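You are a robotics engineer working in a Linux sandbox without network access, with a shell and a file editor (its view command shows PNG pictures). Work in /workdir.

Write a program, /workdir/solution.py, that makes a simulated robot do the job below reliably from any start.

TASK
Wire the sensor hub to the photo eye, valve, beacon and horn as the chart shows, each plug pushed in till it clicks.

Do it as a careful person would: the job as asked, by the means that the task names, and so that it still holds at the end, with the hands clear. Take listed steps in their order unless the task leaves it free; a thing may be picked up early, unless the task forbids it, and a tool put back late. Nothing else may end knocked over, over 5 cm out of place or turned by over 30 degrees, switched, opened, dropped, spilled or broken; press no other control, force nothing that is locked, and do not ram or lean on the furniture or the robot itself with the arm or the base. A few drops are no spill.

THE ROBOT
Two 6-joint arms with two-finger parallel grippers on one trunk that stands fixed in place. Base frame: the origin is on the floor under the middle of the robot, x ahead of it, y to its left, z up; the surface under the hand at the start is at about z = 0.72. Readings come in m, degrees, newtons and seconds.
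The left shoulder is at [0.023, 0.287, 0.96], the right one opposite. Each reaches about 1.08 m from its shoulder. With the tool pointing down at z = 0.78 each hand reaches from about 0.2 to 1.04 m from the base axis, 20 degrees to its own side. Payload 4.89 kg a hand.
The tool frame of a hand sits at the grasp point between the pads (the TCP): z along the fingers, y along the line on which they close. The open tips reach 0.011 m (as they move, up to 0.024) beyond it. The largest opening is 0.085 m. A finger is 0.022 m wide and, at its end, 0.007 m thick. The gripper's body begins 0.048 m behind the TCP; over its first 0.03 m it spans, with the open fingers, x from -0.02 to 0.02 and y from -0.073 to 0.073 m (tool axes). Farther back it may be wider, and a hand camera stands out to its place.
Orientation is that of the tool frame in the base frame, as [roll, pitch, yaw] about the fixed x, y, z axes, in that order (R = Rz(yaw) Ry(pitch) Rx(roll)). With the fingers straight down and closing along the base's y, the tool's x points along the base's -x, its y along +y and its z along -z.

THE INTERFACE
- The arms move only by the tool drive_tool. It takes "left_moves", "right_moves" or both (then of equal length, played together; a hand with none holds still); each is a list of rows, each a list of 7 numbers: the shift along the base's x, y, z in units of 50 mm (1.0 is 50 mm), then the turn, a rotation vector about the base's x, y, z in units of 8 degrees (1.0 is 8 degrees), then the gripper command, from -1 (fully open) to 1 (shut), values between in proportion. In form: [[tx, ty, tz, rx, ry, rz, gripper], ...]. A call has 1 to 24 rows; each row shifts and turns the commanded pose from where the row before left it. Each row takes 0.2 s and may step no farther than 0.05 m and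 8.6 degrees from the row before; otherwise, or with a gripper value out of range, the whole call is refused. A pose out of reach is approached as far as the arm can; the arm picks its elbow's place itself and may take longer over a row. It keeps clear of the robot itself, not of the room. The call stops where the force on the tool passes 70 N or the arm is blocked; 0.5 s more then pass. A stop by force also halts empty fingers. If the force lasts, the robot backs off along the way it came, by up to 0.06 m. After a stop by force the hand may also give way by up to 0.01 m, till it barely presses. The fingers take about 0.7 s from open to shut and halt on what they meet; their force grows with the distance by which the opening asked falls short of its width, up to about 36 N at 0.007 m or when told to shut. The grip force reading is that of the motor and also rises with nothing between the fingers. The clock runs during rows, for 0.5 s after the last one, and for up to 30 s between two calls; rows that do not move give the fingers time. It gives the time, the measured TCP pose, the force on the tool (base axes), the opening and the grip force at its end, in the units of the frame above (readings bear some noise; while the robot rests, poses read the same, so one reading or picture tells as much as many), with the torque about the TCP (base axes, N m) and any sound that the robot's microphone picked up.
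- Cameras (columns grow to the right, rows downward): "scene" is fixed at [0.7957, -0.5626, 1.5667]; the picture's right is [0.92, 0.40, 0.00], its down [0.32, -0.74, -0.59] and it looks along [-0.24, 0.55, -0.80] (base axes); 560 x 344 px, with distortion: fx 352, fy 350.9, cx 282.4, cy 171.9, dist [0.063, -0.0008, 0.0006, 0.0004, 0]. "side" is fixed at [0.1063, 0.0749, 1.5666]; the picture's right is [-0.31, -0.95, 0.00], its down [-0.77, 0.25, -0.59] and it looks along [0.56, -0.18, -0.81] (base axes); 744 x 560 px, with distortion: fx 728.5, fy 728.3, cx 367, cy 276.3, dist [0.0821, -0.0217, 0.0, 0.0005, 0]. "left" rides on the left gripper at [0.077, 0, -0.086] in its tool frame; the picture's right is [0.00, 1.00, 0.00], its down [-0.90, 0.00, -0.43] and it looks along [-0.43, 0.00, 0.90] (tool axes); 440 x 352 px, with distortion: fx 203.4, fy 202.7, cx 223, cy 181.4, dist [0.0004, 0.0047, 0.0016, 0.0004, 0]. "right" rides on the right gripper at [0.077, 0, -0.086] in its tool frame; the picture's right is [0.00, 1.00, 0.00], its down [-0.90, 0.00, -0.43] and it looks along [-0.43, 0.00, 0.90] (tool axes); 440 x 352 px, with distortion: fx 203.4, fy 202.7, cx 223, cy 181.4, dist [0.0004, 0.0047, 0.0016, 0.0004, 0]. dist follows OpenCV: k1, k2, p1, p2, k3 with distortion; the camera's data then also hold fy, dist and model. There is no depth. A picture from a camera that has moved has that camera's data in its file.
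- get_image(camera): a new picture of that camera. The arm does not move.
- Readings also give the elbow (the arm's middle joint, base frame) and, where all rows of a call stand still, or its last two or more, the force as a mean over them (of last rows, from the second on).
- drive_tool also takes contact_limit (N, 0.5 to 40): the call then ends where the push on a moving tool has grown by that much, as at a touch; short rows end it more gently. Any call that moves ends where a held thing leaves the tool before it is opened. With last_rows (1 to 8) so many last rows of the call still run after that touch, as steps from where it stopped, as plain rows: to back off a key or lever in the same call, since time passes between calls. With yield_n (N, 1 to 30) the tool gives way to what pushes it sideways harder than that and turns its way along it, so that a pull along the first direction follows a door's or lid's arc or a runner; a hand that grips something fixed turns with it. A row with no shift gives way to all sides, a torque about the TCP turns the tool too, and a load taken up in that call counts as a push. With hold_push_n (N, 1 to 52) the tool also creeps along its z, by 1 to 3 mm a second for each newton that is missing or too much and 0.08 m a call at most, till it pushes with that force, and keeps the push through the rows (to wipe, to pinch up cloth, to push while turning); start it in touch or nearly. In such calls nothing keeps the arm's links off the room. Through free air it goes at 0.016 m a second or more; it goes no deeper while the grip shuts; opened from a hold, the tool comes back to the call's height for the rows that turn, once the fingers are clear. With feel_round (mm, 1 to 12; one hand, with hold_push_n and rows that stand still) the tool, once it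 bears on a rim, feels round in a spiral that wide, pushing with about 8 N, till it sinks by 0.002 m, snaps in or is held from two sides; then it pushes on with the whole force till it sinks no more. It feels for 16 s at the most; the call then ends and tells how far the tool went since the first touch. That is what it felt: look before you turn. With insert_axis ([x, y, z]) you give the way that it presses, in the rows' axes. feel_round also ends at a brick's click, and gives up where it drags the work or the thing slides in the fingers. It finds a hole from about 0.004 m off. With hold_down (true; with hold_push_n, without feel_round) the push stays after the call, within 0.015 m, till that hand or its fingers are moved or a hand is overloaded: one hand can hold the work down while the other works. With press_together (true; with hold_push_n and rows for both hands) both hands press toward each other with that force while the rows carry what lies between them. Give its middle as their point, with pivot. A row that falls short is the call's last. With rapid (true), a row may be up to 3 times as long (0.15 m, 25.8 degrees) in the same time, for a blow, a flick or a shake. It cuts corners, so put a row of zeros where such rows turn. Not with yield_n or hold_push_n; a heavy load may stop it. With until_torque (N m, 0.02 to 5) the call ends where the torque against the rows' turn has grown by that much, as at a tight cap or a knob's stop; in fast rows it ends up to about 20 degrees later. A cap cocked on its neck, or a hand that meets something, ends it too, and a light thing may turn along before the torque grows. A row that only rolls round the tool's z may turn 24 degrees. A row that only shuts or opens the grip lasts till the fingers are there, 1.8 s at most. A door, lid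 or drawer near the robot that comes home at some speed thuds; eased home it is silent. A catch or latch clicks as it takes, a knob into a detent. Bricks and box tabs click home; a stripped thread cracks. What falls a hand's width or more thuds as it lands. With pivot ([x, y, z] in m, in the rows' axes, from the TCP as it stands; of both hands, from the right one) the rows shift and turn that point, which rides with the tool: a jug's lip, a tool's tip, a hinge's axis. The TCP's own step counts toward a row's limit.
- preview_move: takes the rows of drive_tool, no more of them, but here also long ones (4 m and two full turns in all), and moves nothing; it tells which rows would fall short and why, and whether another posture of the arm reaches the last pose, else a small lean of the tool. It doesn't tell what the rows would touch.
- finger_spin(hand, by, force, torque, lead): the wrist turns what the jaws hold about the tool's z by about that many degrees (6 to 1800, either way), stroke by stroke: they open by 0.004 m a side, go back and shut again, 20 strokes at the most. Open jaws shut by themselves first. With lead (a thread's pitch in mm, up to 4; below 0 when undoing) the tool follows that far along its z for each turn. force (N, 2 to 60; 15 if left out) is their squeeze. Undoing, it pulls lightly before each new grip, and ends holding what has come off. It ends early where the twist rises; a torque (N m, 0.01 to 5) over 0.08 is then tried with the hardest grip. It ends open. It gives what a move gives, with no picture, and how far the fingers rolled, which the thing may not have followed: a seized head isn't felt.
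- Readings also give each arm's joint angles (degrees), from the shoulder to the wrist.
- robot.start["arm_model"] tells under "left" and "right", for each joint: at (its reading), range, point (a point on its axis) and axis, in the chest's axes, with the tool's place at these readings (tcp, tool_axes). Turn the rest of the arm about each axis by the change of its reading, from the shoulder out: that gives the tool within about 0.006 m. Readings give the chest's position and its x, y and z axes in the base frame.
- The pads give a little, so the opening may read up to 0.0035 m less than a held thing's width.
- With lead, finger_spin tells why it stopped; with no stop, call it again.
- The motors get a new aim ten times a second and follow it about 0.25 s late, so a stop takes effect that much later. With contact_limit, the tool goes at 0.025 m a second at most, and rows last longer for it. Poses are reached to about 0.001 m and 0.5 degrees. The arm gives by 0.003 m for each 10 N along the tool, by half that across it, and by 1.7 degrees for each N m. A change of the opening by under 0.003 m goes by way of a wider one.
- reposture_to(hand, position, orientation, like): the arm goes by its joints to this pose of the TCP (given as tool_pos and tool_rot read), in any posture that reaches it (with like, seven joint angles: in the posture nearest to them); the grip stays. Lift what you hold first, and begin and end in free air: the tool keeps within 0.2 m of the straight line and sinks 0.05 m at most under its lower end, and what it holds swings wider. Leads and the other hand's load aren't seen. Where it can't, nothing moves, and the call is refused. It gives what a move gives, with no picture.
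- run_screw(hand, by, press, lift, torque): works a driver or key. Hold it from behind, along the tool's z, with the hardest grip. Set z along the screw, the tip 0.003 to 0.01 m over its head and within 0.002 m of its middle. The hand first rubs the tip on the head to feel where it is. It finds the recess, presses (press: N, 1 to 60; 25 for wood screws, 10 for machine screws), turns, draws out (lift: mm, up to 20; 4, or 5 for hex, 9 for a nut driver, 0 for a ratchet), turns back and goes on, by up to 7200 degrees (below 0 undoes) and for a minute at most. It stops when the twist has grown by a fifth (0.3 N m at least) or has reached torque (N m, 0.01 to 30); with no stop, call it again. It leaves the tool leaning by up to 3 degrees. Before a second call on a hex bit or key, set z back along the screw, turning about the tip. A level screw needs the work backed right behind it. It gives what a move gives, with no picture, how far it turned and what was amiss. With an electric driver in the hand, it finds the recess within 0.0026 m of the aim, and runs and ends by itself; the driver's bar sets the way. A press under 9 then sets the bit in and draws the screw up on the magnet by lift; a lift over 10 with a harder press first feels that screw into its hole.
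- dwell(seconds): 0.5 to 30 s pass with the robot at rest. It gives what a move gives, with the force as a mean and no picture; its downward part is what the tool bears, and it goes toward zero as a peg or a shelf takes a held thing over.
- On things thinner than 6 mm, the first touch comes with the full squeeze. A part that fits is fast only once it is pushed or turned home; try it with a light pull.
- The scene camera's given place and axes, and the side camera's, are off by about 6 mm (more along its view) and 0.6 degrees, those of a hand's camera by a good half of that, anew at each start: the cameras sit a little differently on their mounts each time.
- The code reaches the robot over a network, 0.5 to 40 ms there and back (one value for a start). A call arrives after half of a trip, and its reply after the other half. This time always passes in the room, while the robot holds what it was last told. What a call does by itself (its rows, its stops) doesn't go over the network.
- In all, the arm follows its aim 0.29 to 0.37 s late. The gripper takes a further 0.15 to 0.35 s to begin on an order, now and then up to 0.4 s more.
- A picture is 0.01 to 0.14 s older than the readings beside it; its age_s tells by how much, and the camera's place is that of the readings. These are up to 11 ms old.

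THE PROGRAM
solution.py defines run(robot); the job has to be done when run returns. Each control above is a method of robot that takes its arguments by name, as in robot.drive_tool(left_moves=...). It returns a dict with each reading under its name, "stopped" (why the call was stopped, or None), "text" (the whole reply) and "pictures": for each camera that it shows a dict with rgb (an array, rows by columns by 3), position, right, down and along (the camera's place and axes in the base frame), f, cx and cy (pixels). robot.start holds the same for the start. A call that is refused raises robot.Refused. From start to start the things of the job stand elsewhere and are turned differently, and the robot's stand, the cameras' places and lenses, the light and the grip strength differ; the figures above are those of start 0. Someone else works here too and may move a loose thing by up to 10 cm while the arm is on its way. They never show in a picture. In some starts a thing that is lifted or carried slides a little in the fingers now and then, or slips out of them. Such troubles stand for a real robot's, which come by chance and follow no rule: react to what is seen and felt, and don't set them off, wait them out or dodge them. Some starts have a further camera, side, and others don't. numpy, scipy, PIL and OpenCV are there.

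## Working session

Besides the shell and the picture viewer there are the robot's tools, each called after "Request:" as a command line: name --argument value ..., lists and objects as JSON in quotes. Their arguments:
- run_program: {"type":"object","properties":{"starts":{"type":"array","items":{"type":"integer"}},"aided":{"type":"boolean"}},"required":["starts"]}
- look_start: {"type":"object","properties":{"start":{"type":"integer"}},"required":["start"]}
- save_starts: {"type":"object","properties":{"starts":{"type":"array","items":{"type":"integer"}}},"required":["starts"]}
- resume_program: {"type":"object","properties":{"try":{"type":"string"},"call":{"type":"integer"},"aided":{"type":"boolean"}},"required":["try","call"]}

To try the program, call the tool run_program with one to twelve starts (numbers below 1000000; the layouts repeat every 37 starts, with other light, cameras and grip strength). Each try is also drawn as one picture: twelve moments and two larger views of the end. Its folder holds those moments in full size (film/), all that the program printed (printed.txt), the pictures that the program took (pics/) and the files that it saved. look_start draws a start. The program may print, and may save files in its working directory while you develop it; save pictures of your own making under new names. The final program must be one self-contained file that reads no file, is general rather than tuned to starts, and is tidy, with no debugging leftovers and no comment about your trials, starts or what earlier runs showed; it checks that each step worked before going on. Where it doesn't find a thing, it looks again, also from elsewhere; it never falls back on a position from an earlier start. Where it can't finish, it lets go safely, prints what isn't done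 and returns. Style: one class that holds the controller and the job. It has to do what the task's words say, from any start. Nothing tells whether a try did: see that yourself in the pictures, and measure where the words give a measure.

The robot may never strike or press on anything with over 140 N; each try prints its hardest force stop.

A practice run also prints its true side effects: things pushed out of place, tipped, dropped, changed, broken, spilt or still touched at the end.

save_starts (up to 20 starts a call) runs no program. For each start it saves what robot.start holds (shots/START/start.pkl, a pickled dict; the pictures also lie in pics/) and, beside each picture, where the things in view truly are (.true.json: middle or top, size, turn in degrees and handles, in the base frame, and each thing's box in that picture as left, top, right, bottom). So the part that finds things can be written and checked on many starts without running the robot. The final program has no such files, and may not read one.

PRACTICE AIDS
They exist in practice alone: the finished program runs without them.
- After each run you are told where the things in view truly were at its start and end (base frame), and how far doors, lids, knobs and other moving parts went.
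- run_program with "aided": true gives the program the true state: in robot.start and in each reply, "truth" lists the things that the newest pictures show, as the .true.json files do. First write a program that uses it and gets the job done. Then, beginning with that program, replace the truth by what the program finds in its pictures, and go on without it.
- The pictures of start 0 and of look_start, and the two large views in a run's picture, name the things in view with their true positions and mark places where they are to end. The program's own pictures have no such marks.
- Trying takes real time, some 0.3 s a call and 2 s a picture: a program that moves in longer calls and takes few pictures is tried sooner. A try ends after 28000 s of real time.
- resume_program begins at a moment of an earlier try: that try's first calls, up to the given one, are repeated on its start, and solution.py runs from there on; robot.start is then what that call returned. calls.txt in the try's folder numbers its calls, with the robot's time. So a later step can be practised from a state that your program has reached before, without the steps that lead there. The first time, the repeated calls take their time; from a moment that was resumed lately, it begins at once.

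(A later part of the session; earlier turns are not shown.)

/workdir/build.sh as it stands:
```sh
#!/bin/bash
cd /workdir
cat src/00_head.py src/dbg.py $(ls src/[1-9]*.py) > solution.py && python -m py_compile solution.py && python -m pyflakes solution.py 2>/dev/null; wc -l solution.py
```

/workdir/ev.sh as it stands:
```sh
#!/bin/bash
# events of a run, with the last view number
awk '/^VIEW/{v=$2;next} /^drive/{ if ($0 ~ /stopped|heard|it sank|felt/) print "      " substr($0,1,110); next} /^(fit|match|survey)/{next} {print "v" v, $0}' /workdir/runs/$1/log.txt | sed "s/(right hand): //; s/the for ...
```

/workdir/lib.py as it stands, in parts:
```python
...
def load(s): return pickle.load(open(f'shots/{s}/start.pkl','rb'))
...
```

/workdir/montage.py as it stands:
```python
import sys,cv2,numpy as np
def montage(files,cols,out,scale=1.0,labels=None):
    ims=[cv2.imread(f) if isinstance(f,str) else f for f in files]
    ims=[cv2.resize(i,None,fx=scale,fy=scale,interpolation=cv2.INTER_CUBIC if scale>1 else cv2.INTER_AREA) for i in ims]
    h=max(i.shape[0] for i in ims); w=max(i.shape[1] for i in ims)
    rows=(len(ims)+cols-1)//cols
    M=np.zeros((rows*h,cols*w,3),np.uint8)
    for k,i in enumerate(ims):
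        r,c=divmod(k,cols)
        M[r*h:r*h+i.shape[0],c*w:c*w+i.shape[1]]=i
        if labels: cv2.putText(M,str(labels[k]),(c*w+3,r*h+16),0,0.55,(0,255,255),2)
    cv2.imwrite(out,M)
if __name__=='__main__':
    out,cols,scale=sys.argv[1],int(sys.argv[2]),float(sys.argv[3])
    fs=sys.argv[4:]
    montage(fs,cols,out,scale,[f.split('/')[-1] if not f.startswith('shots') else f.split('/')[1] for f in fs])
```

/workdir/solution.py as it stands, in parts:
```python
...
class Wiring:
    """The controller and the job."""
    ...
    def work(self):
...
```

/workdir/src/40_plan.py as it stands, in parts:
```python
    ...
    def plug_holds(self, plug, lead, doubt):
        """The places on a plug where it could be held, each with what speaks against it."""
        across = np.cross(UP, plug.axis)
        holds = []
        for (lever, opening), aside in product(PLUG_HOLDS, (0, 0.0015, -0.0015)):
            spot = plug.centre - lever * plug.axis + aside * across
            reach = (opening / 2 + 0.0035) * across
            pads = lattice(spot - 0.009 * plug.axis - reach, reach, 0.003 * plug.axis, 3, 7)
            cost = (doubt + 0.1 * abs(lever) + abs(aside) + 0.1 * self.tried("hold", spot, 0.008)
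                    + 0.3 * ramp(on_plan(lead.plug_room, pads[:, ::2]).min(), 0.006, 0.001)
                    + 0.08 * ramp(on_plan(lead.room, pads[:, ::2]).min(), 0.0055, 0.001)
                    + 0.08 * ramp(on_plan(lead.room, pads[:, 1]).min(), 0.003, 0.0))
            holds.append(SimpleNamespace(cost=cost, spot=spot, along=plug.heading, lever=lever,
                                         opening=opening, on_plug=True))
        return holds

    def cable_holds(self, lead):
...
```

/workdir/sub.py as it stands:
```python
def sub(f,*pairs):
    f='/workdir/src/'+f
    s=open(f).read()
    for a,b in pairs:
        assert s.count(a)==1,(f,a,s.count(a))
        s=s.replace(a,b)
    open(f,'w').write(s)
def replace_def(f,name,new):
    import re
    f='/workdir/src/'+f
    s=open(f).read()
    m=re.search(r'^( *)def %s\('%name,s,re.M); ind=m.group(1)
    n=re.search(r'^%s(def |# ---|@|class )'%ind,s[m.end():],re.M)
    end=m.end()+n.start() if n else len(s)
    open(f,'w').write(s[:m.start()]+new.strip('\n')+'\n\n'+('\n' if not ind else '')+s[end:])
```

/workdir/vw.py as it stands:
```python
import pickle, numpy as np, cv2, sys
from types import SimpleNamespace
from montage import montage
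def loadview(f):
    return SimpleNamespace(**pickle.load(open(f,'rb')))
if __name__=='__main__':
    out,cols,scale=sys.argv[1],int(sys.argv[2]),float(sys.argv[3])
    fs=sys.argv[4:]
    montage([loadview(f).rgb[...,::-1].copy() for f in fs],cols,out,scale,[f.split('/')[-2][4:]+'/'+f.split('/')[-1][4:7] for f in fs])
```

Request:
run_program --starts '[47,85,124,163,201,239,277,317,358,396,434,472]'

```text
start 47: the program ran to its end; ended at 583 s after 268 calls; force stops 0; side effects: none; picture: runs/014_start47/film.png
truly, at the start (base frame, m): lead with red plugs middle [0.826, -0.003, 0.723]; red plug middle [0.679, 0.168, 0.727], turned -123.0 degrees; red plug middle [0.971, -0.174, 0.727], turned -165.0 degrees; lead with green plugs middle [0.749, -0.13, 0.723]; green plug middle [0.927, -0.266, 0.727], turned 64.0 degrees; green plug middle [0.569, 0.006, 0.727], turned -117.0 degrees; lead with white plugs middle [0.713, 0.081, 0.723]; white plug middle [0.548, 0.233, 0.727], turned 38.0 degrees; white plug middle [0.874, -0.076, 0.727], turned -175.0 degrees; lead with blue plugs middle [0.645, 0.008, 0.723]; blue plug middle [0.806, -0.148, 0.727], turned 47.0 degrees; blue plug middle [0.483, 0.164, 0.727], turned 45.0 degrees; wiring chart middle [0.873, 0.289, 0.853], turned -37.0 degrees
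truly, at the end (base frame, m): lead with red plugs middle [0.732, -0.04, 0.735]; red plug middle [0.732, 0.114, 0.75], turned 143.0 degrees; red plug middle [0.889, -0.044, 0.75], turned 138.0 degrees; lead with green plugs middle [0.608, 0.086, 0.735]; green plug middle [0.761, 0.084, 0.75], turned -45.0 degrees; green plug middle [0.599, 0.246, 0.75], turned 138.0 degrees; lead with white plugs middle [0.792, -0.096, 0.734]; white plug middle [0.791, 0.054, 0.75], turned -49.0 degrees; white plug middle [0.953, -0.108, 0.75], turned -46.0 degrees; lead with blue plugs middle [0.666, 0.027, 0.735]; blue plug middle [0.821, 0.024, 0.75], turned -44.0 degrees; blue plug middle [0.663, 0.182, 0.75], turned 152.0 degrees; wiring chart middle [0.873, 0.289, 0.853], turned -37.0 degrees
All eight plugs clicked home.
setbacks {'port 1': 0.25, 'port 4': 0.5, 'horn': 0.25} clock 583.0 views 73

start 85: the program ran to its end; ended at 513 s after 230 calls; force stops 0; side effects: none; picture: runs/014_start85/film.png
truly, at the start (base frame, m): lead with red plugs middle [0.804, -0.001, 0.723]; red plug middle [0.665, 0.176, 0.727], turned -111.0 degrees; red plug middle [0.938, -0.181, 0.727], turned -150.0 degrees; lead with green plugs middle [0.698, -0.111, 0.723]; green plug middle [0.857, -0.27, 0.727], turned 56.0 degrees; green plug middle [0.539, 0.048, 0.727], turned -125.0 degrees; lead with white plugs middle [0.706, 0.081, 0.723]; white plug middle [0.554, 0.247, 0.727], turned 36.0 degrees; white plug middle [0.853, -0.089, 0.727], turned 76.0 degrees; lead with blue plugs middle [0.668, -0.004, 0.723]; blue plug middle [0.818, -0.171, 0.727], turned 43.0 degrees; blue plug middle [0.517, 0.163, 0.727], turned 41.0 degrees; wiring chart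 middle [1.039, 0.196, 0.853], turned -34.0 degrees
truly, at the end (base frame, m): lead with red plugs middle [0.73, -0.038, 0.735]; red plug middle [0.732, 0.114, 0.75], turned 136.0 degrees; red plug middle [0.889, -0.044, 0.75], turned -55.0 degrees; lead with green plugs middle [0.607, 0.086, 0.735]; green plug middle [0.761, 0.084, 0.75], turned -47.0 degrees; green plug middle [0.599, 0.246, 0.75], turned 143.0 degrees; lead with white plugs middle [0.793, -0.098, 0.734]; white plug middle [0.791, 0.054, 0.75], turned -48.0 degrees; white plug middle [0.953, -0.108, 0.75], turned 136.0 degrees; lead with blue plugs middle [0.667, 0.026, 0.735]; blue plug middle [0.821, 0.025, 0.75], turned 136.0 degrees; blue plug middle [0.663, 0.182, 0.75], turned -48.0 degrees
All eight plugs clicked home.
setbacks {'port 1': 0.25, 'horn': 0.25} clock 513.5 views 65

start 124: the program ran to its end; ended at 522 s after 245 calls; force stops 0; side effects: none; picture: runs/014_start124/film.png
truly, at the start (base frame, m): lead with red plugs middle [0.681, -0.052, 0.725]; red plug middle [0.522, 0.107, 0.727], turned 43.0 degrees; red plug middle [0.832, -0.218, 0.727], turned 36.0 degrees; lead with green plugs middle [0.722, -0.158, 0.723]; green plug middle [0.847, -0.344, 0.727], turned -146.0 degrees; green plug middle [0.606, 0.035, 0.727], turned -148.0 degrees; lead with white plugs middle [0.759, -0.067, 0.723]; white plug middle [0.597, 0.088, 0.727], turned 40.0 degrees; white plug middle [0.92, -0.224, 0.727], turned -153.0 degrees; lead with blue plugs middle [0.578, -0.139, 0.723]; blue plug middle [0.728, -0.306, 0.727], turned 43.0 degrees; blue plug middle [0.426, 0.027, 0.727], turned 42.0 degrees; wiring chart middle [0.868, 0.132, 0.853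], turned -54.0 degrees; clamp plate middle [0.877, -0.452, 0.726], turned -45.0 degrees
truly, at the end (base frame, m): lead with red plugs middle [0.659, -0.107, 0.733]; red plug middle [0.661, 0.043, 0.75], turned 138.0 degrees; red plug middle [0.819, -0.115, 0.75], turned -48.0 degrees; lead with green plugs middle [0.538, 0.014, 0.734]; green plug middle [0.691, 0.013, 0.75], turned -49.0 degrees; green plug middle [0.529, 0.175, 0.749], turned 157.0 degrees; lead with white plugs middle [0.723, -0.17, 0.735]; white plug middle [0.72, -0.017, 0.751], turned 124.0 degrees; white plug middle [0.882, -0.178, 0.75], turned -63.0 degrees; lead with blue plugs middle [0.595, -0.044, 0.738]; blue plug middle [0.75, -0.046, 0.75], turned -174.0 degrees; blue plug middle [0.592, 0.112, 0.75], turned -46.0 degrees
All eight plugs clicked home.
setbacks {'port 2': 1, 'port 3': 0.25, 'beacon': 0.25} clock 521.5 views 69

start 163: the program ran to its end; ended at 535 s after 245 calls; force stops 0; side effects: none; picture: runs/014_start163/film.png
truly, at the start (base frame, m): lead with red plugs middle [0.737, -0.018, 0.723]; red plug middle [0.605, 0.164, 0.727], turned 30.0 degrees; red plug middle [0.864, -0.203, 0.727], turned -149.0 degrees; lead with green plugs middle [0.568, -0.101, 0.723]; green plug middle [0.71, -0.275, 0.727], turned 50.0 degrees; green plug middle [0.424, 0.073, 0.727], turned -130.0 degrees; lead with white plugs middle [0.697, -0.002, 0.725]; white plug middle [0.518, 0.134, 0.727], turned -127.0 degrees; white plug middle [0.871, -0.143, 0.727], turned -133.0 degrees; lead with blue plugs middle [0.673, 0.031, 0.725]; blue plug middle [0.793, -0.158, 0.727], turned 28.0 degrees; blue plug middle [0.53, 0.204, 0.727], turned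 41.0 degrees; wiring chart middle [0.899, 0.206, 0.853], turned -55.0 degrees
truly, at the end (base frame, m): lead with red plugs middle [0.676, -0.046, 0.738]; red plug middle [0.661, 0.114, 0.75], turned -49.0 degrees; red plug middle [0.819, -0.044, 0.75], turned 160.0 degrees; lead with green plugs middle [0.538, 0.085, 0.738]; green plug middle [0.691, 0.084, 0.75], turned 138.0 degrees; green plug middle [0.529, 0.246, 0.75], turned 139.0 degrees; lead with white plugs middle [0.713, -0.082, 0.736]; white plug middle [0.72, 0.054, 0.75], turned 135.0 degrees; white plug middle [0.882, -0.107, 0.75], turned -45.0 degrees; lead with blue plugs middle [0.611, 0.018, 0.733]; blue plug middle [0.75, 0.025, 0.75], turned -46.0 degrees; blue plug middle [0.592, 0.182, 0.75], turned -52.0 degrees
All eight plugs clicked home.
setbacks {'port 1': 0.25, 'port 3': 1.25} clock 534.7 views 69

start 201: the program ran to its end; ended at 454 s after 211 calls; force stops 0; side effects: none; picture: runs/014_start201/film.png
truly, at the start (base frame, m): lead with red plugs middle [0.802, -0.032, 0.723]; red plug middle [0.608, 0.082, 0.727], turned -64.0 degrees; red plug middle [0.996, -0.146, 0.727], turned 65.0 degrees; lead with green plugs middle [0.615, -0.037, 0.723]; green plug middle [0.767, -0.202, 0.727], turned 53.0 degrees; green plug middle [0.462, 0.128, 0.727], turned -127.0 degrees; lead with white plugs middle [0.732, 0.06, 0.725]; white plug middle [0.58, 0.225, 0.727], turned 42.0 degrees; white plug middle [0.88, -0.109, 0.727], turned 37.0 degrees; lead with blue plugs middle [0.793, 0.006, 0.726]; blue plug middle [0.912, -0.183, 0.727], turned 31.0 degrees; blue plug middle [0.658, 0.185, 0.727], turned 39.0 degrees; wiring chart middle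 [1.048, 0.195, 0.853], turned -46.0 degrees
truly, at the end (base frame, m): lead with red plugs middle [0.755, -0.053, 0.741]; red plug middle [0.732, 0.114, 0.75], turned -46.0 degrees; red plug middle [0.889, -0.044, 0.75], turned -44.0 degrees; lead with green plugs middle [0.607, 0.086, 0.737]; green plug middle [0.761, 0.084, 0.75], turned -42.0 degrees; green plug middle [0.599, 0.246, 0.75], turned 108.0 degrees; lead with white plugs middle [0.79, -0.087, 0.735]; white plug middle [0.791, 0.054, 0.75], turned -45.0 degrees; white plug middle [0.953, -0.107, 0.75], turned 135.0 degrees; lead with blue plugs middle [0.667, 0.023, 0.734]; blue plug middle [0.821, 0.025, 0.75], turned -46.0 degrees; blue plug middle [0.663, 0.182, 0.749], turned 135.0 degrees
All eight plugs clicked home.
setbacks {'beacon': 0.25} clock 453.5 views 61

start 239: the program ran to its end; ended at 602 s after 282 calls; force stops 0; side effects: none; picture: runs/014_start239/film.png
truly, at the start (base frame, m): lead with red plugs middle [0.685, -0.11, 0.725]; red plug middle [0.512, 0.034, 0.727], turned -127.0 degrees; red plug middle [0.86, -0.251, 0.727], turned -126.0 degrees; lead with green plugs middle [0.624, -0.178, 0.723]; green plug middle [0.806, -0.31, 0.727], turned 65.0 degrees; green plug middle [0.441, -0.047, 0.727], turned -115.0 degrees; lead with white plugs middle [0.768, -0.056, 0.723]; white plug middle [0.612, 0.106, 0.727], turned 38.0 degrees; white plug middle [0.923, -0.219, 0.727], turned -155.0 degrees; lead with blue plugs middle [0.608, -0.073, 0.723]; blue plug middle [0.811, -0.171, 0.727], turned 66.0 degrees; blue plug middle [0.419, 0.047, 0.727], turned 51.0 degrees; wiring chart middle [0.962, 0.176, 0.853], turned -47.0 degrees
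truly, at the end (base frame, m): lead with red plugs middle [0.662, -0.11, 0.74]; red plug middle [0.661, 0.043, 0.75], turned 134.0 degrees; red plug middle [0.819, -0.115, 0.75], turned -45.0 degrees; lead with green plugs middle [0.537, 0.015, 0.736]; green plug middle [0.691, 0.013, 0.75], turned -44.0 degrees; green plug middle [0.529, 0.175, 0.75], turned 144.0 degrees; lead with white plugs middle [0.722, -0.169, 0.735]; white plug middle [0.72, -0.016, 0.75], turned 142.0 degrees; white plug middle [0.882, -0.178, 0.75], turned 126.0 degrees; lead with blue plugs middle [0.611, -0.048, 0.734]; blue plug middle [0.75, -0.046, 0.75], turned -65.0 degrees; blue plug middle [0.592, 0.112, 0.75], turned -61.0 degrees
All eight plugs clicked home.
setbacks {'port 2': 2.25, 'port 3': 0.25, 'port 4': 0.25} clock 602.4 views 79

start 277: the program ran to its end; ended at 526 s after 243 calls; force stops 0; side effects: none; picture: runs/014_start277/film.png
truly, at the start (base frame, m): lead with red plugs middle [0.767, -0.039, 0.725]; red plug middle [0.628, 0.137, 0.727], turned -146.0 degrees; red plug middle [0.912, -0.211, 0.727], turned -140.0 degrees; lead with green plugs middle [0.589, -0.032, 0.723]; green plug middle [0.744, -0.194, 0.727], turned 54.0 degrees; green plug middle [0.433, 0.131, 0.727], turned -126.0 degrees; lead with white plugs middle [0.675, 0.043, 0.725]; white plug middle [0.519, 0.204, 0.727], turned 44.0 degrees; white plug middle [0.814, -0.132, 0.727], turned 33.0 degrees; lead with blue plugs middle [0.758, 0.047, 0.723]; blue plug middle [0.905, -0.123, 0.727], turned 42.0 degrees; blue plug middle [0.61, 0.216, 0.727], turned 40.0 degrees; wiring chart middle [0.904, 0.292, 0.853], turned -45.0 degrees
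truly, at the end (base frame, m): lead with red plugs middle [0.733, -0.041, 0.734]; red plug middle [0.732, 0.114, 0.75], turned 157.0 degrees; red plug middle [0.889, -0.044, 0.75], turned 136.0 degrees; lead with green plugs middle [0.607, 0.086, 0.736]; green plug middle [0.761, 0.084, 0.75], turned -45.0 degrees; green plug middle [0.599, 0.246, 0.75], turned 140.0 degrees; lead with white plugs middle [0.795, -0.1, 0.735]; white plug middle [0.791, 0.054, 0.75], turned -48.0 degrees; white plug middle [0.953, -0.108, 0.75], turned 135.0 degrees; lead with blue plugs middle [0.669, 0.024, 0.736]; blue plug middle [0.821, 0.025, 0.75], turned 137.0 degrees; blue plug middle [0.663, 0.181, 0.75], turned 4.0 degrees; wiring chart middle [0.904, 0.292, 0.853], turned -45.0 degrees
All eight plugs clicked home.
setbacks {'valve': 0.25, 'port 1': 1.25} clock 525.9 views 69

start 317: the program ran to its end; ended at 566 s after 249 calls; force stops 0; side effects: none; picture: runs/014_start317/film.png
truly, at the start (base frame, m): lead with red plugs middle [0.772, -0.014, 0.723]; red plug middle [0.579, 0.101, 0.727], turned -103.0 degrees; red plug middle [0.965, -0.13, 0.727], turned -126.0 degrees; lead with green plugs middle [0.733, -0.066, 0.725]; green plug middle [0.924, -0.186, 0.727], turned -125.0 degrees; green plug middle [0.531, 0.03, 0.727], turned -112.0 degrees; lead with white plugs middle [0.709, 0.13, 0.723]; white plug middle [0.551, 0.289, 0.727], turned 40.0 degrees; white plug middle [0.866, -0.031, 0.727], turned 174.0 degrees; lead with blue plugs middle [0.627, 0.007, 0.723]; blue plug middle [0.793, -0.141, 0.727], turned -127.0 degrees; blue plug middle [0.463, 0.159, 0.727], turned 47.0 degrees
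truly, at the end (base frame, m): lead with red plugs middle [0.729, -0.037, 0.734]; red plug middle [0.732, 0.114, 0.75], turned 136.0 degrees; red plug middle [0.889, -0.044, 0.75], turned -44.0 degrees; lead with green plugs middle [0.62, 0.081, 0.734]; green plug middle [0.762, 0.084, 0.75], turned 136.0 degrees; green plug middle [0.6, 0.246, 0.75], turned -45.0 degrees; lead with white plugs middle [0.784, -0.065, 0.741]; white plug middle [0.79, 0.055, 0.75], turned 152.0 degrees; white plug middle [0.951, -0.107, 0.75], turned 130.0 degrees; lead with blue plugs middle [0.667, 0.026, 0.738]; blue plug middle [0.821, 0.025, 0.75], turned -43.0 degrees; blue plug middle [0.663, 0.182, 0.75], turned -49.0 degrees
All eight plugs clicked home.
setbacks {'beacon': 0.25, 'horn': 1.25} clock 566.2 views 69

start 358: the program ran to its end; ended at 586 s after 270 calls; force stops 0; side effects: none; picture: runs/014_start358/film.png
truly, at the start (base frame, m): lead with red plugs middle [0.733, -0.07, 0.728]; red plug middle [0.522, 0.008, 0.727], turned 72.0 degrees; red plug middle [0.937, -0.164, 0.727], turned 60.0 degrees; lead with green plugs middle [0.556, -0.059, 0.723]; green plug middle [0.706, -0.226, 0.727], turned 46.0 degrees; green plug middle [0.409, 0.112, 0.727], turned -123.0 degrees; lead with white plugs middle [0.659, 0.027, 0.723]; white plug middle [0.515, 0.199, 0.727], turned 33.0 degrees; white plug middle [0.8, -0.148, 0.727], turned -142.0 degrees; lead with blue plugs middle [0.609, 0.002, 0.723]; blue plug middle [0.745, -0.176, 0.727], turned 38.0 degrees; blue plug middle [0.47, 0.18, 0.727], turned 37.0 degrees; wiring chart middle [0.957, 0.147, 0.853], turned -43.0 degrees; clamp plate middle [0.912, -0.417, 0.726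], turned -45.0 degrees
truly, at the end (base frame, m): lead with red plugs middle [0.698, -0.075, 0.736]; red plug middle [0.696, 0.078, 0.75], turned -45.0 degrees; red plug middle [0.854, -0.079, 0.75], turned 135.0 degrees; lead with green plugs middle [0.571, 0.051, 0.738]; green plug middle [0.726, 0.049, 0.75], turned -46.0 degrees; green plug middle [0.564, 0.211, 0.75], turned -53.0 degrees; lead with white plugs middle [0.758, -0.135, 0.738]; white plug middle [0.756, 0.019, 0.75], turned 136.0 degrees; white plug middle [0.918, -0.143, 0.75], turned -45.0 degrees; lead with blue plugs middle [0.629, -0.009, 0.737]; blue plug middle [0.785, -0.011, 0.75], turned -45.0 degrees; blue plug middle [0.628, 0.147, 0.75], turned 135.0 degrees
All eight plugs clicked home.
setbacks {'beacon': 0.25, 'horn': 0.5} clock 585.7 views 80

start 396: the program ran to its end; ended at 530 s after 246 calls; force stops 0; side effects: none; picture: runs/014_start396/film.png
truly, at the start (base frame, m): lead with red plugs middle [0.719, 0.078, 0.724]; red plug middle [0.497, 0.115, 0.727], turned -107.0 degrees; red plug middle [0.94, 0.041, 0.727], turned -100.0 degrees; lead with green plugs middle [0.563, -0.038, 0.723]; green plug middle [0.787, -0.023, 0.727], turned -91.0 degrees; green plug middle [0.339, -0.038, 0.727], turned -100.0 degrees; lead with white plugs middle [0.649, 0.119, 0.723]; white plug middle [0.425, 0.102, 0.727], turned 90.0 degrees; white plug middle [0.873, 0.136, 0.727], turned -120.0 degrees; lead with blue plugs middle [0.631, -0.03, 0.725]; blue plug middle [0.851, -0.079, 0.727], turned 79.0 degrees; blue plug middle [0.411, 0.012, 0.727], turned 80.0 degrees; wiring chart middle [0.55, 0.368, 0.853], turned 7.0 degrees
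truly, at the end (base frame, m): lead with red plugs middle [0.695, 0.039, 0.733]; red plug middle [0.587, 0.148, 0.75], turned -179.0 degrees; red plug middle [0.81, 0.148, 0.75], turned -2.0 degrees; lead with green plugs middle [0.515, 0.043, 0.735]; green plug middle [0.629, 0.148, 0.75], turned -2.0 degrees; green plug middle [0.4, 0.148, 0.75], turned -80.0 degrees; lead with white plugs middle [0.785, 0.041, 0.737]; white plug middle [0.671, 0.148, 0.75], turned 0.0 degrees; white plug middle [0.9, 0.148, 0.75], turned 180.0 degrees; lead with blue plugs middle [0.593, 0.046, 0.742]; blue plug middle [0.713, 0.148, 0.75], turned 169.0 degrees; blue plug middle [0.49, 0.148, 0.75], turned -3.0 degrees; wiring chart middle [0.55, 0.368, 0.853], turned 7.0 degrees
All eight plugs clicked home.
setbacks {'port 1': 1.25, 'horn': 0.25} clock 529.7 views 69

start 434: the program ran to its end; ended at 513 s after 227 calls; force stops 0; side effects: none; picture: runs/014_start434/film.png
truly, at the start (base frame, m): lead with red plugs middle [0.767, 0.045, 0.723]; red plug middle [0.617, 0.212, 0.727], turned -120.0 degrees; red plug middle [0.918, -0.121, 0.727], turned -143.0 degrees; lead with green plugs middle [0.683, -0.124, 0.723]; green plug middle [0.836, -0.288, 0.727], turned 54.0 degrees; green plug middle [0.528, 0.04, 0.727], turned -126.0 degrees; lead with white plugs middle [0.751, -0.052, 0.723]; white plug middle [0.605, 0.118, 0.727], turned 17.0 degrees; white plug middle [0.882, -0.233, 0.727], turned -150.0 degrees; lead with blue plugs middle [0.672, 0.081, 0.725]; blue plug middle [0.768, -0.12, 0.727], turned -150.0 degrees; blue plug middle [0.544, 0.257, 0.727], turned -127.0 degrees; wiring chart middle [0.868, 0.305, 0.853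], turned -39.0 degrees
truly, at the end (base frame, m): lead with red plugs middle [0.731, -0.039, 0.735]; red plug middle [0.732, 0.114, 0.75], turned 136.0 degrees; red plug middle [0.889, -0.044, 0.75], turned -91.0 degrees; lead with green plugs middle [0.607, 0.086, 0.737]; green plug middle [0.761, 0.084, 0.75], turned -45.0 degrees; green plug middle [0.599, 0.246, 0.75], turned 145.0 degrees; lead with white plugs middle [0.795, -0.101, 0.734]; white plug middle [0.791, 0.054, 0.75], turned -52.0 degrees; white plug middle [0.953, -0.108, 0.75], turned 136.0 degrees; lead with blue plugs middle [0.664, 0.027, 0.738]; blue plug middle [0.821, 0.025, 0.75], turned 132.0 degrees; blue plug middle [0.663, 0.182, 0.75], turned 126.0 degrees; wiring chart middle [0.868, 0.305, 0.853], turned -39.0 degrees
All eight plugs clicked home.
setbacks {'port 1': 0.5} clock 512.6 views 65

start 472: the program ran to its end; ended at 551 s after 245 calls; force stops 0; side effects: none; picture: runs/014_start472/film.png
truly, at the start (base frame, m): lead with red plugs middle [0.777, -0.051, 0.723]; red plug middle [0.647, 0.133, 0.727], turned -133.0 degrees; red plug middle [0.907, -0.234, 0.727], turned -148.0 degrees; lead with green plugs middle [0.645, -0.106, 0.723]; green plug middle [0.786, -0.28, 0.727], turned 50.0 degrees; green plug middle [0.503, 0.068, 0.727], turned -131.0 degrees; lead with white plugs middle [0.731, 0.106, 0.723]; white plug middle [0.583, 0.275, 0.727], turned 37.0 degrees; white plug middle [0.879, -0.063, 0.727], turned 171.0 degrees; lead with blue plugs middle [0.647, 0.024, 0.723]; blue plug middle [0.799, -0.141, 0.727], turned 43.0 degrees; blue plug middle [0.493, 0.188, 0.727], turned 42.0 degrees
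truly, at the end (base frame, m): lead with red plugs middle [0.731, -0.039, 0.735]; red plug middle [0.732, 0.114, 0.75], turned -71.0 degrees; red plug middle [0.889, -0.044, 0.75], turned -57.0 degrees; lead with green plugs middle [0.608, 0.085, 0.735]; green plug middle [0.761, 0.084, 0.75], turned 137.0 degrees; green plug middle [0.599, 0.246, 0.75], turned 139.0 degrees; lead with white plugs middle [0.795, -0.1, 0.735]; white plug middle [0.791, 0.054, 0.75], turned -45.0 degrees; white plug middle [0.953, -0.107, 0.75], turned 135.0 degrees; lead with blue plugs middle [0.667, 0.026, 0.735]; blue plug middle [0.821, 0.025, 0.75], turned -45.0 degrees; blue plug middle [0.663, 0.182, 0.75], turned 145.0 degrees; wiring chart middle [0.938, 0.249, 0.853], turned -34.0 degrees
All eight plugs clicked home.
setbacks {'port 3': 1.25, 'horn': 0.25} clock 551.3 views 69
```

```bash
cd /workdir && python an.py 014 | grep -v -E "^ v[0-9]+ [a-z]+ [a-z 0-9]+ \([-0-9, ]+\): h[0-9]+; draw lever[-0-9]+->\([-0-9,h]+\)$"; grep -h "^row" runs/014*/log.txt | cut -c1-12 | tr '\n' ' '; grep -h LOOKHEARD runs/01[34]*/log.txt | head -3
```

```text
== 014_start124 11 tasks
 v40 green port 2 (109, -162): h8; depth-3.0; nudge [-3.4 27.8 0. ]; SETBACK
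== 014_start163 11 tasks
 v30 white port 3 (-138, -114): h175; depth1.0; nudge [ 1.5 13.9 -0. ]; SETBACK
== 014_start201 9 tasks
== 014_start239 13 tasks
 v58 green port 2 (57, -315): h323; draw lever0->(60,-240,h-11); hold width 0.0 [ 50.7 -317.2 25.6]; SETBACK
 v62 green port 2 (57, -315): h323; draw lever-24->(60,-240,h-11); hold width 0.0 [ 67.9 -331.1 24.9]; SETBACK
== 014_start277 11 tasks
 v36 red port 1 (-174, -92): h168; depth-5.7; SETBACK
== 014_start317 11 tasks
 v14 white horn (253, -10): h10; draw lever99->(260,-140,h-15); hold width 0.0019 [153.5 -38. 30.7]; SETBACK
== 014_start358 11 tasks
 v14 red beacon (281, -15): h32; draw lever38->(260,-100,h2); lost
 v23 white horn (163, -134): h346; draw lever-34->(120,-100,h-8); lost
== 014_start396 11 tasks
 v12 red port 1 (-145, -41): h163; depth-0.5; nudge [ -4.1 -13.4 0. ]; SETBACK
== 014_start434 10 tasks
== 014_start47 12 tasks
== 014_start472 11 tasks
 v22 white horn (146, -199): h322; SLID[-22.5, 1.0, 0.014][-20.0, 1.0, 0.0143]; ok
 v28 white port 3 (-108, -115): h169; depth1.0; nudge [ 4.3 19.5 -0. ]; SETBACK
== 014_start85 10 tasks
 v46 blue port 4 (205, -150): h357; depth2.2; pushed [ -0.3 -11.9 -0.9]; felt [-0.1 -1.1 -2.4] heard: snap
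row 3.567576 row 3.456764 row 3.615564 row 3.497181 row 3.689797 row 3.608690 row 3.603990 row 3.603812 row 3.684041 row 3.480434 row 3.509575 row 3.537334 
```

```bash
cd /workdir && python vw.py /tmp/a.png 4 1.0 runs/014_start239/view{051,052,057,058,059,060,065,066}.pkl runs/014_start358/view{017,018,026,027}.pkl; ./ev.sh 014_start239 | awk '/^v5[0-9]|^v6[0-9]|^v7[0-2]/' | cut -c1-120; grep ^survey runs/014_start358/log.txt | sed -n 5,9p
```

```text
v50 held -20.5 1.0 0.0143
v50 pushed [-0.  -1.5 -0.6] heard: snap
v52 TASK green eye  [-151.  -235.7    7. ]
v54 inspect green [-150.7 -236.     7.7] 188.8 0.9 0.81
v54   flat [-150.9 -235.8    7. ] 188.7 0.0 0.81
v54 take 0.1 5.4 3 0
v55 held -21.0 1.0 0.0147
v56 held -21.0 1.0 0.0138
v56 pushed [ 0.1 -1.3 -0.4] heard: snap
v58 TASK green port 2  [  56.9 -315.4    6.9]
v60 inspect green [  50.4 -317.    -9.4] 323.2 -21.6 0.71
v60 draw_out [  50.4 -317.    -9.4] 323 0 0 to [  60. -240.    7.] -11
v60   hold width 0.0 [  50.7 -317.2   25.6]
v60 SETBACK
v62 TASK green port 2  [  57.2 -314.8    6.8]
v65 inspect green [  50.2 -317.3   -9.1] 322.7 -22.5 0.88
v65 draw_out [  68.2 -331.1  -18.5] 323 0 -24 to [  60. -240.    7.] -11
v65   hold width 0.0 [  67.9 -331.1   24.9]
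v65 SETBACK
v67 TASK green port 2  [  57.2 -314.9    6.9]
v70 inspect green [  50.1 -316.9   -8.8] 322.7 -23.0 0.89
v70 draw_out [  30.4 -301.9    1.7] 323 0 27 to [  60. -240.    7.] -11
v72 TASK green port 2  [  60.9 -236.8    6.9]
survey [('red', [259.0, -85.0], 23, 0.78), ('green', [-285.0, -196.0], 172, 0.9), ('green', [155.0, -225.0], 354, 0.88), ('white', [-274.0, -57.0], 174, 0.78), ('blue', [147.0, -162.0], 354, 0.82), ('blue', [-290.0, -105.0], 173, 0.8)]
survey [('red', [260.0, -85.0], 23, 0.89), ('green', [-285.0, -196.0], 172, 0.9), ('green', [155.0, -225.0], 354, 0.88), ('white', [-274.0, -58.0], 175, 0.88), ('white', [163.0, -134.0], 346, 0.77), ('blue', [148.0, -162.0], 352, 0.91), ('blue', [-290.0, -105.0], 173, 0.89)]
survey [('red', [261.0, -85.0], 24, 0.83), ('green', [156.0, -225.0], 355, 0.91), ('white', [163.0, -134.0], 347, 0.63), ('white', [267.0, -304.0], 153, 0.41), ('blue', [147.0, -162.0], 350, 0.91), ('blue', [-143.0, -307.0], 243, 0.65)]
survey [('red', [208.0, -40.0], 25, 0.78), ('green', [-285.0, -196.0], 172, 0.9), ('green', [155.0, -225.0], 354, 0.88), ('white', [-319.0, -54.0], 174, 0.81), ('blue', [-290.0, -105.0], 172, 0.83), ('blue', [147.0, -162.0], 354, 0.81)]
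survey [('red', [208.0, -39.0], 24, 0.92), ('green', [-285.0, -196.0], 173, 0.91), ('green', [155.0, -225.0], 354, 0.88), ('white', [-319.0, -56.0], 176, 0.86), ('white', [122.0, -104.0], 352, 0.82), ('blue', [-290.0, -105.0], 173, 0.88), ('blue', [147.0, -162.0], 355, 0.82)]
```

View /tmp/a.png

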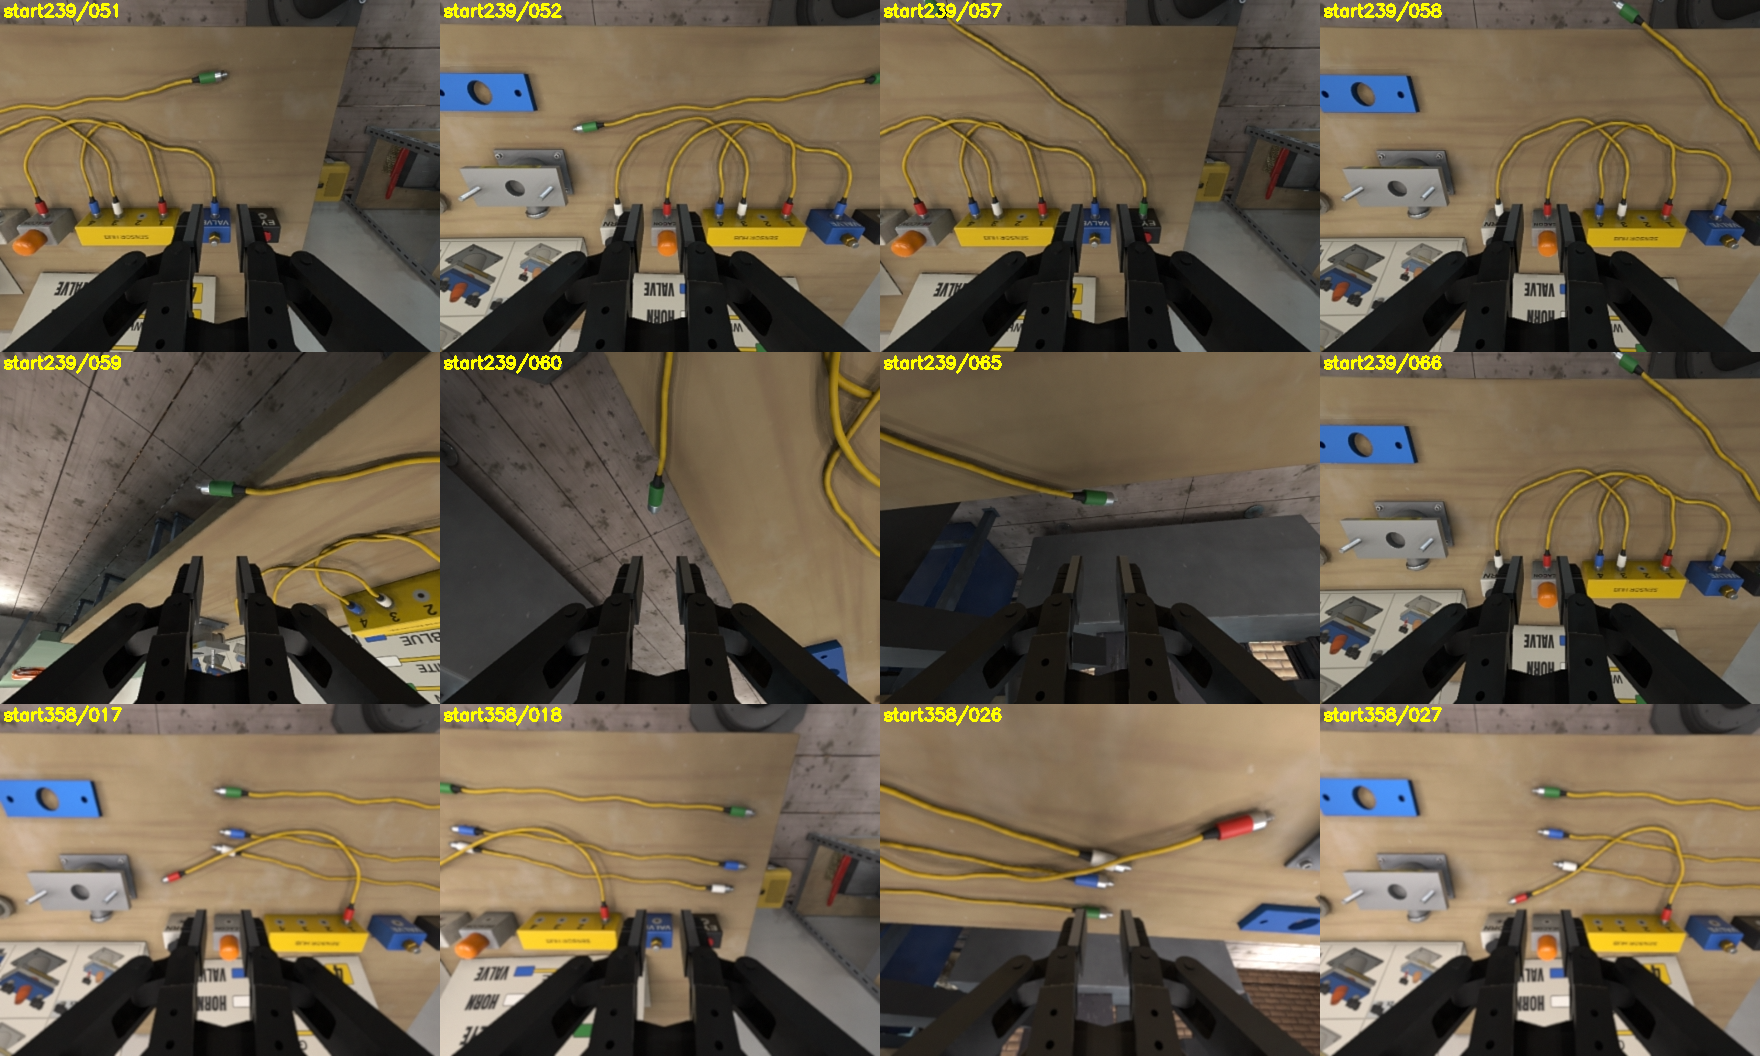

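```bash
cd /workdir && python - <<'E'
from sub import *
sub('40_plan.py',('''                                         opening=opening, on_plug=True))
        return holds
''','''                                         opening=opening, on_plug=True))
        return [hold for hold in holds if hold.spot[2] > 0.002]
'''))
E
cat > mkres.py <<'E'
"""build a solution.py that goes on from just before a view of an earlier try; prints the call to resume at"""
import sys,pickle,os,re
run,k=sys.argv[1],int(sys.argv[2])
os.system('./build.sh')
st=pickle.load(open(f'runs/{run}/view{k:03d}.pkl','rb'))['state']
calls=[l.split() for l in open(f'runs/{run}/calls.txt') if 'get_image' in l]
r=st['readings']
extra=f'''

def run(robot):
    robot.start.setdefault("arm_model", {r['arm_model']!r})
    robot.start.setdefault("chest position", {r['chest position']!r})
    job = Wiring(robot)
    job.origin, job.axes, job.mount = np.array({st['origin'].tolist()}), np.array({st['axes'].tolist()}), np.array({st['mount'].tolist()})
    job.sockets = {{k: np.array(v) for k, v in {({a:b.tolist() for a,b in st['sockets'].items()})!r}.items()}}
    job.wired = set({sorted(st['wired'])!r})
    job.find_row = lambda: True
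    {sys.argv[3] if len(sys.argv)>3 else 'pass'}
    job.work()
'''
open('solution.py','a').write(extra)
print('resume at call',int(calls[k-1][0])-1, sorted(st['wired']))
E
python mkres.py 013_start0 43
```

```text
1453 solution.py
resume at call 153 ['horn', 'port 1', 'port 2', 'port 3']
```

Request:
resume_program --try "013_start0" --call 153

```text
start 0: the program ran to its end; ended at 807 s after 203 calls; force stops 0; side effects: none; picture: runs/015_start0/film.png
truly, at the start (base frame, m): lead with red plugs middle [0.688, -0.087, 0.724]; red plug middle [0.503, 0.033, 0.727], turned -133.0 degrees; red plug middle [0.877, -0.202, 0.727], turned -130.0 degrees; lead with green plugs middle [0.662, -0.129, 0.725]; green plug middle [0.812, -0.264, 0.727], turned -149.0 degrees; green plug middle [0.49, -0.167, 0.727], turned -49.0 degrees; lead with white plugs middle [0.637, 0.034, 0.724]; white plug middle [0.483, 0.194, 0.727], turned 53.0 degrees; white plug middle [0.753, -0.157, 0.728], turned 13.0 degrees; lead with blue plugs middle [0.567, -0.125, 0.723]; blue plug middle [0.702, -0.304, 0.727], turned 55.0 degrees; blue plug middle [0.429, 0.053, 0.727], turned 25.0 degrees; wiring chart middle [0.819, 0.184, 0.853], turned -44.0 degrees
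truly, at the end (base frame, m): lead with red plugs middle [0.699, -0.041, 0.737]; red plug middle [0.816, -0.113, 0.75], turned 127.0 degrees; red plug middle [0.772, -0.056, 0.727], turned -138.0 degrees; lead with green plugs middle [0.602, 0.021, 0.746]; green plug middle [0.53, 0.174, 0.75], turned 141.0 degrees; green plug middle [0.691, 0.013, 0.751], turned 135.0 degrees; lead with white plugs middle [0.715, -0.149, 0.736]; white plug middle [0.72, -0.017, 0.749], turned -61.0 degrees; white plug middle [0.881, -0.178, 0.75], turned 132.0 degrees; lead with blue plugs middle [0.583, -0.021, 0.737]; blue plug middle [0.75, -0.046, 0.75], turned -43.0 degrees; blue plug middle [0.592, 0.111, 0.75], turned 131.0 degrees
Not done: no plug in port 1.
setbacks {'eye': 0.25, 'port 1': 1, 'beacon': 0.25} clock 807.5 views 63
```

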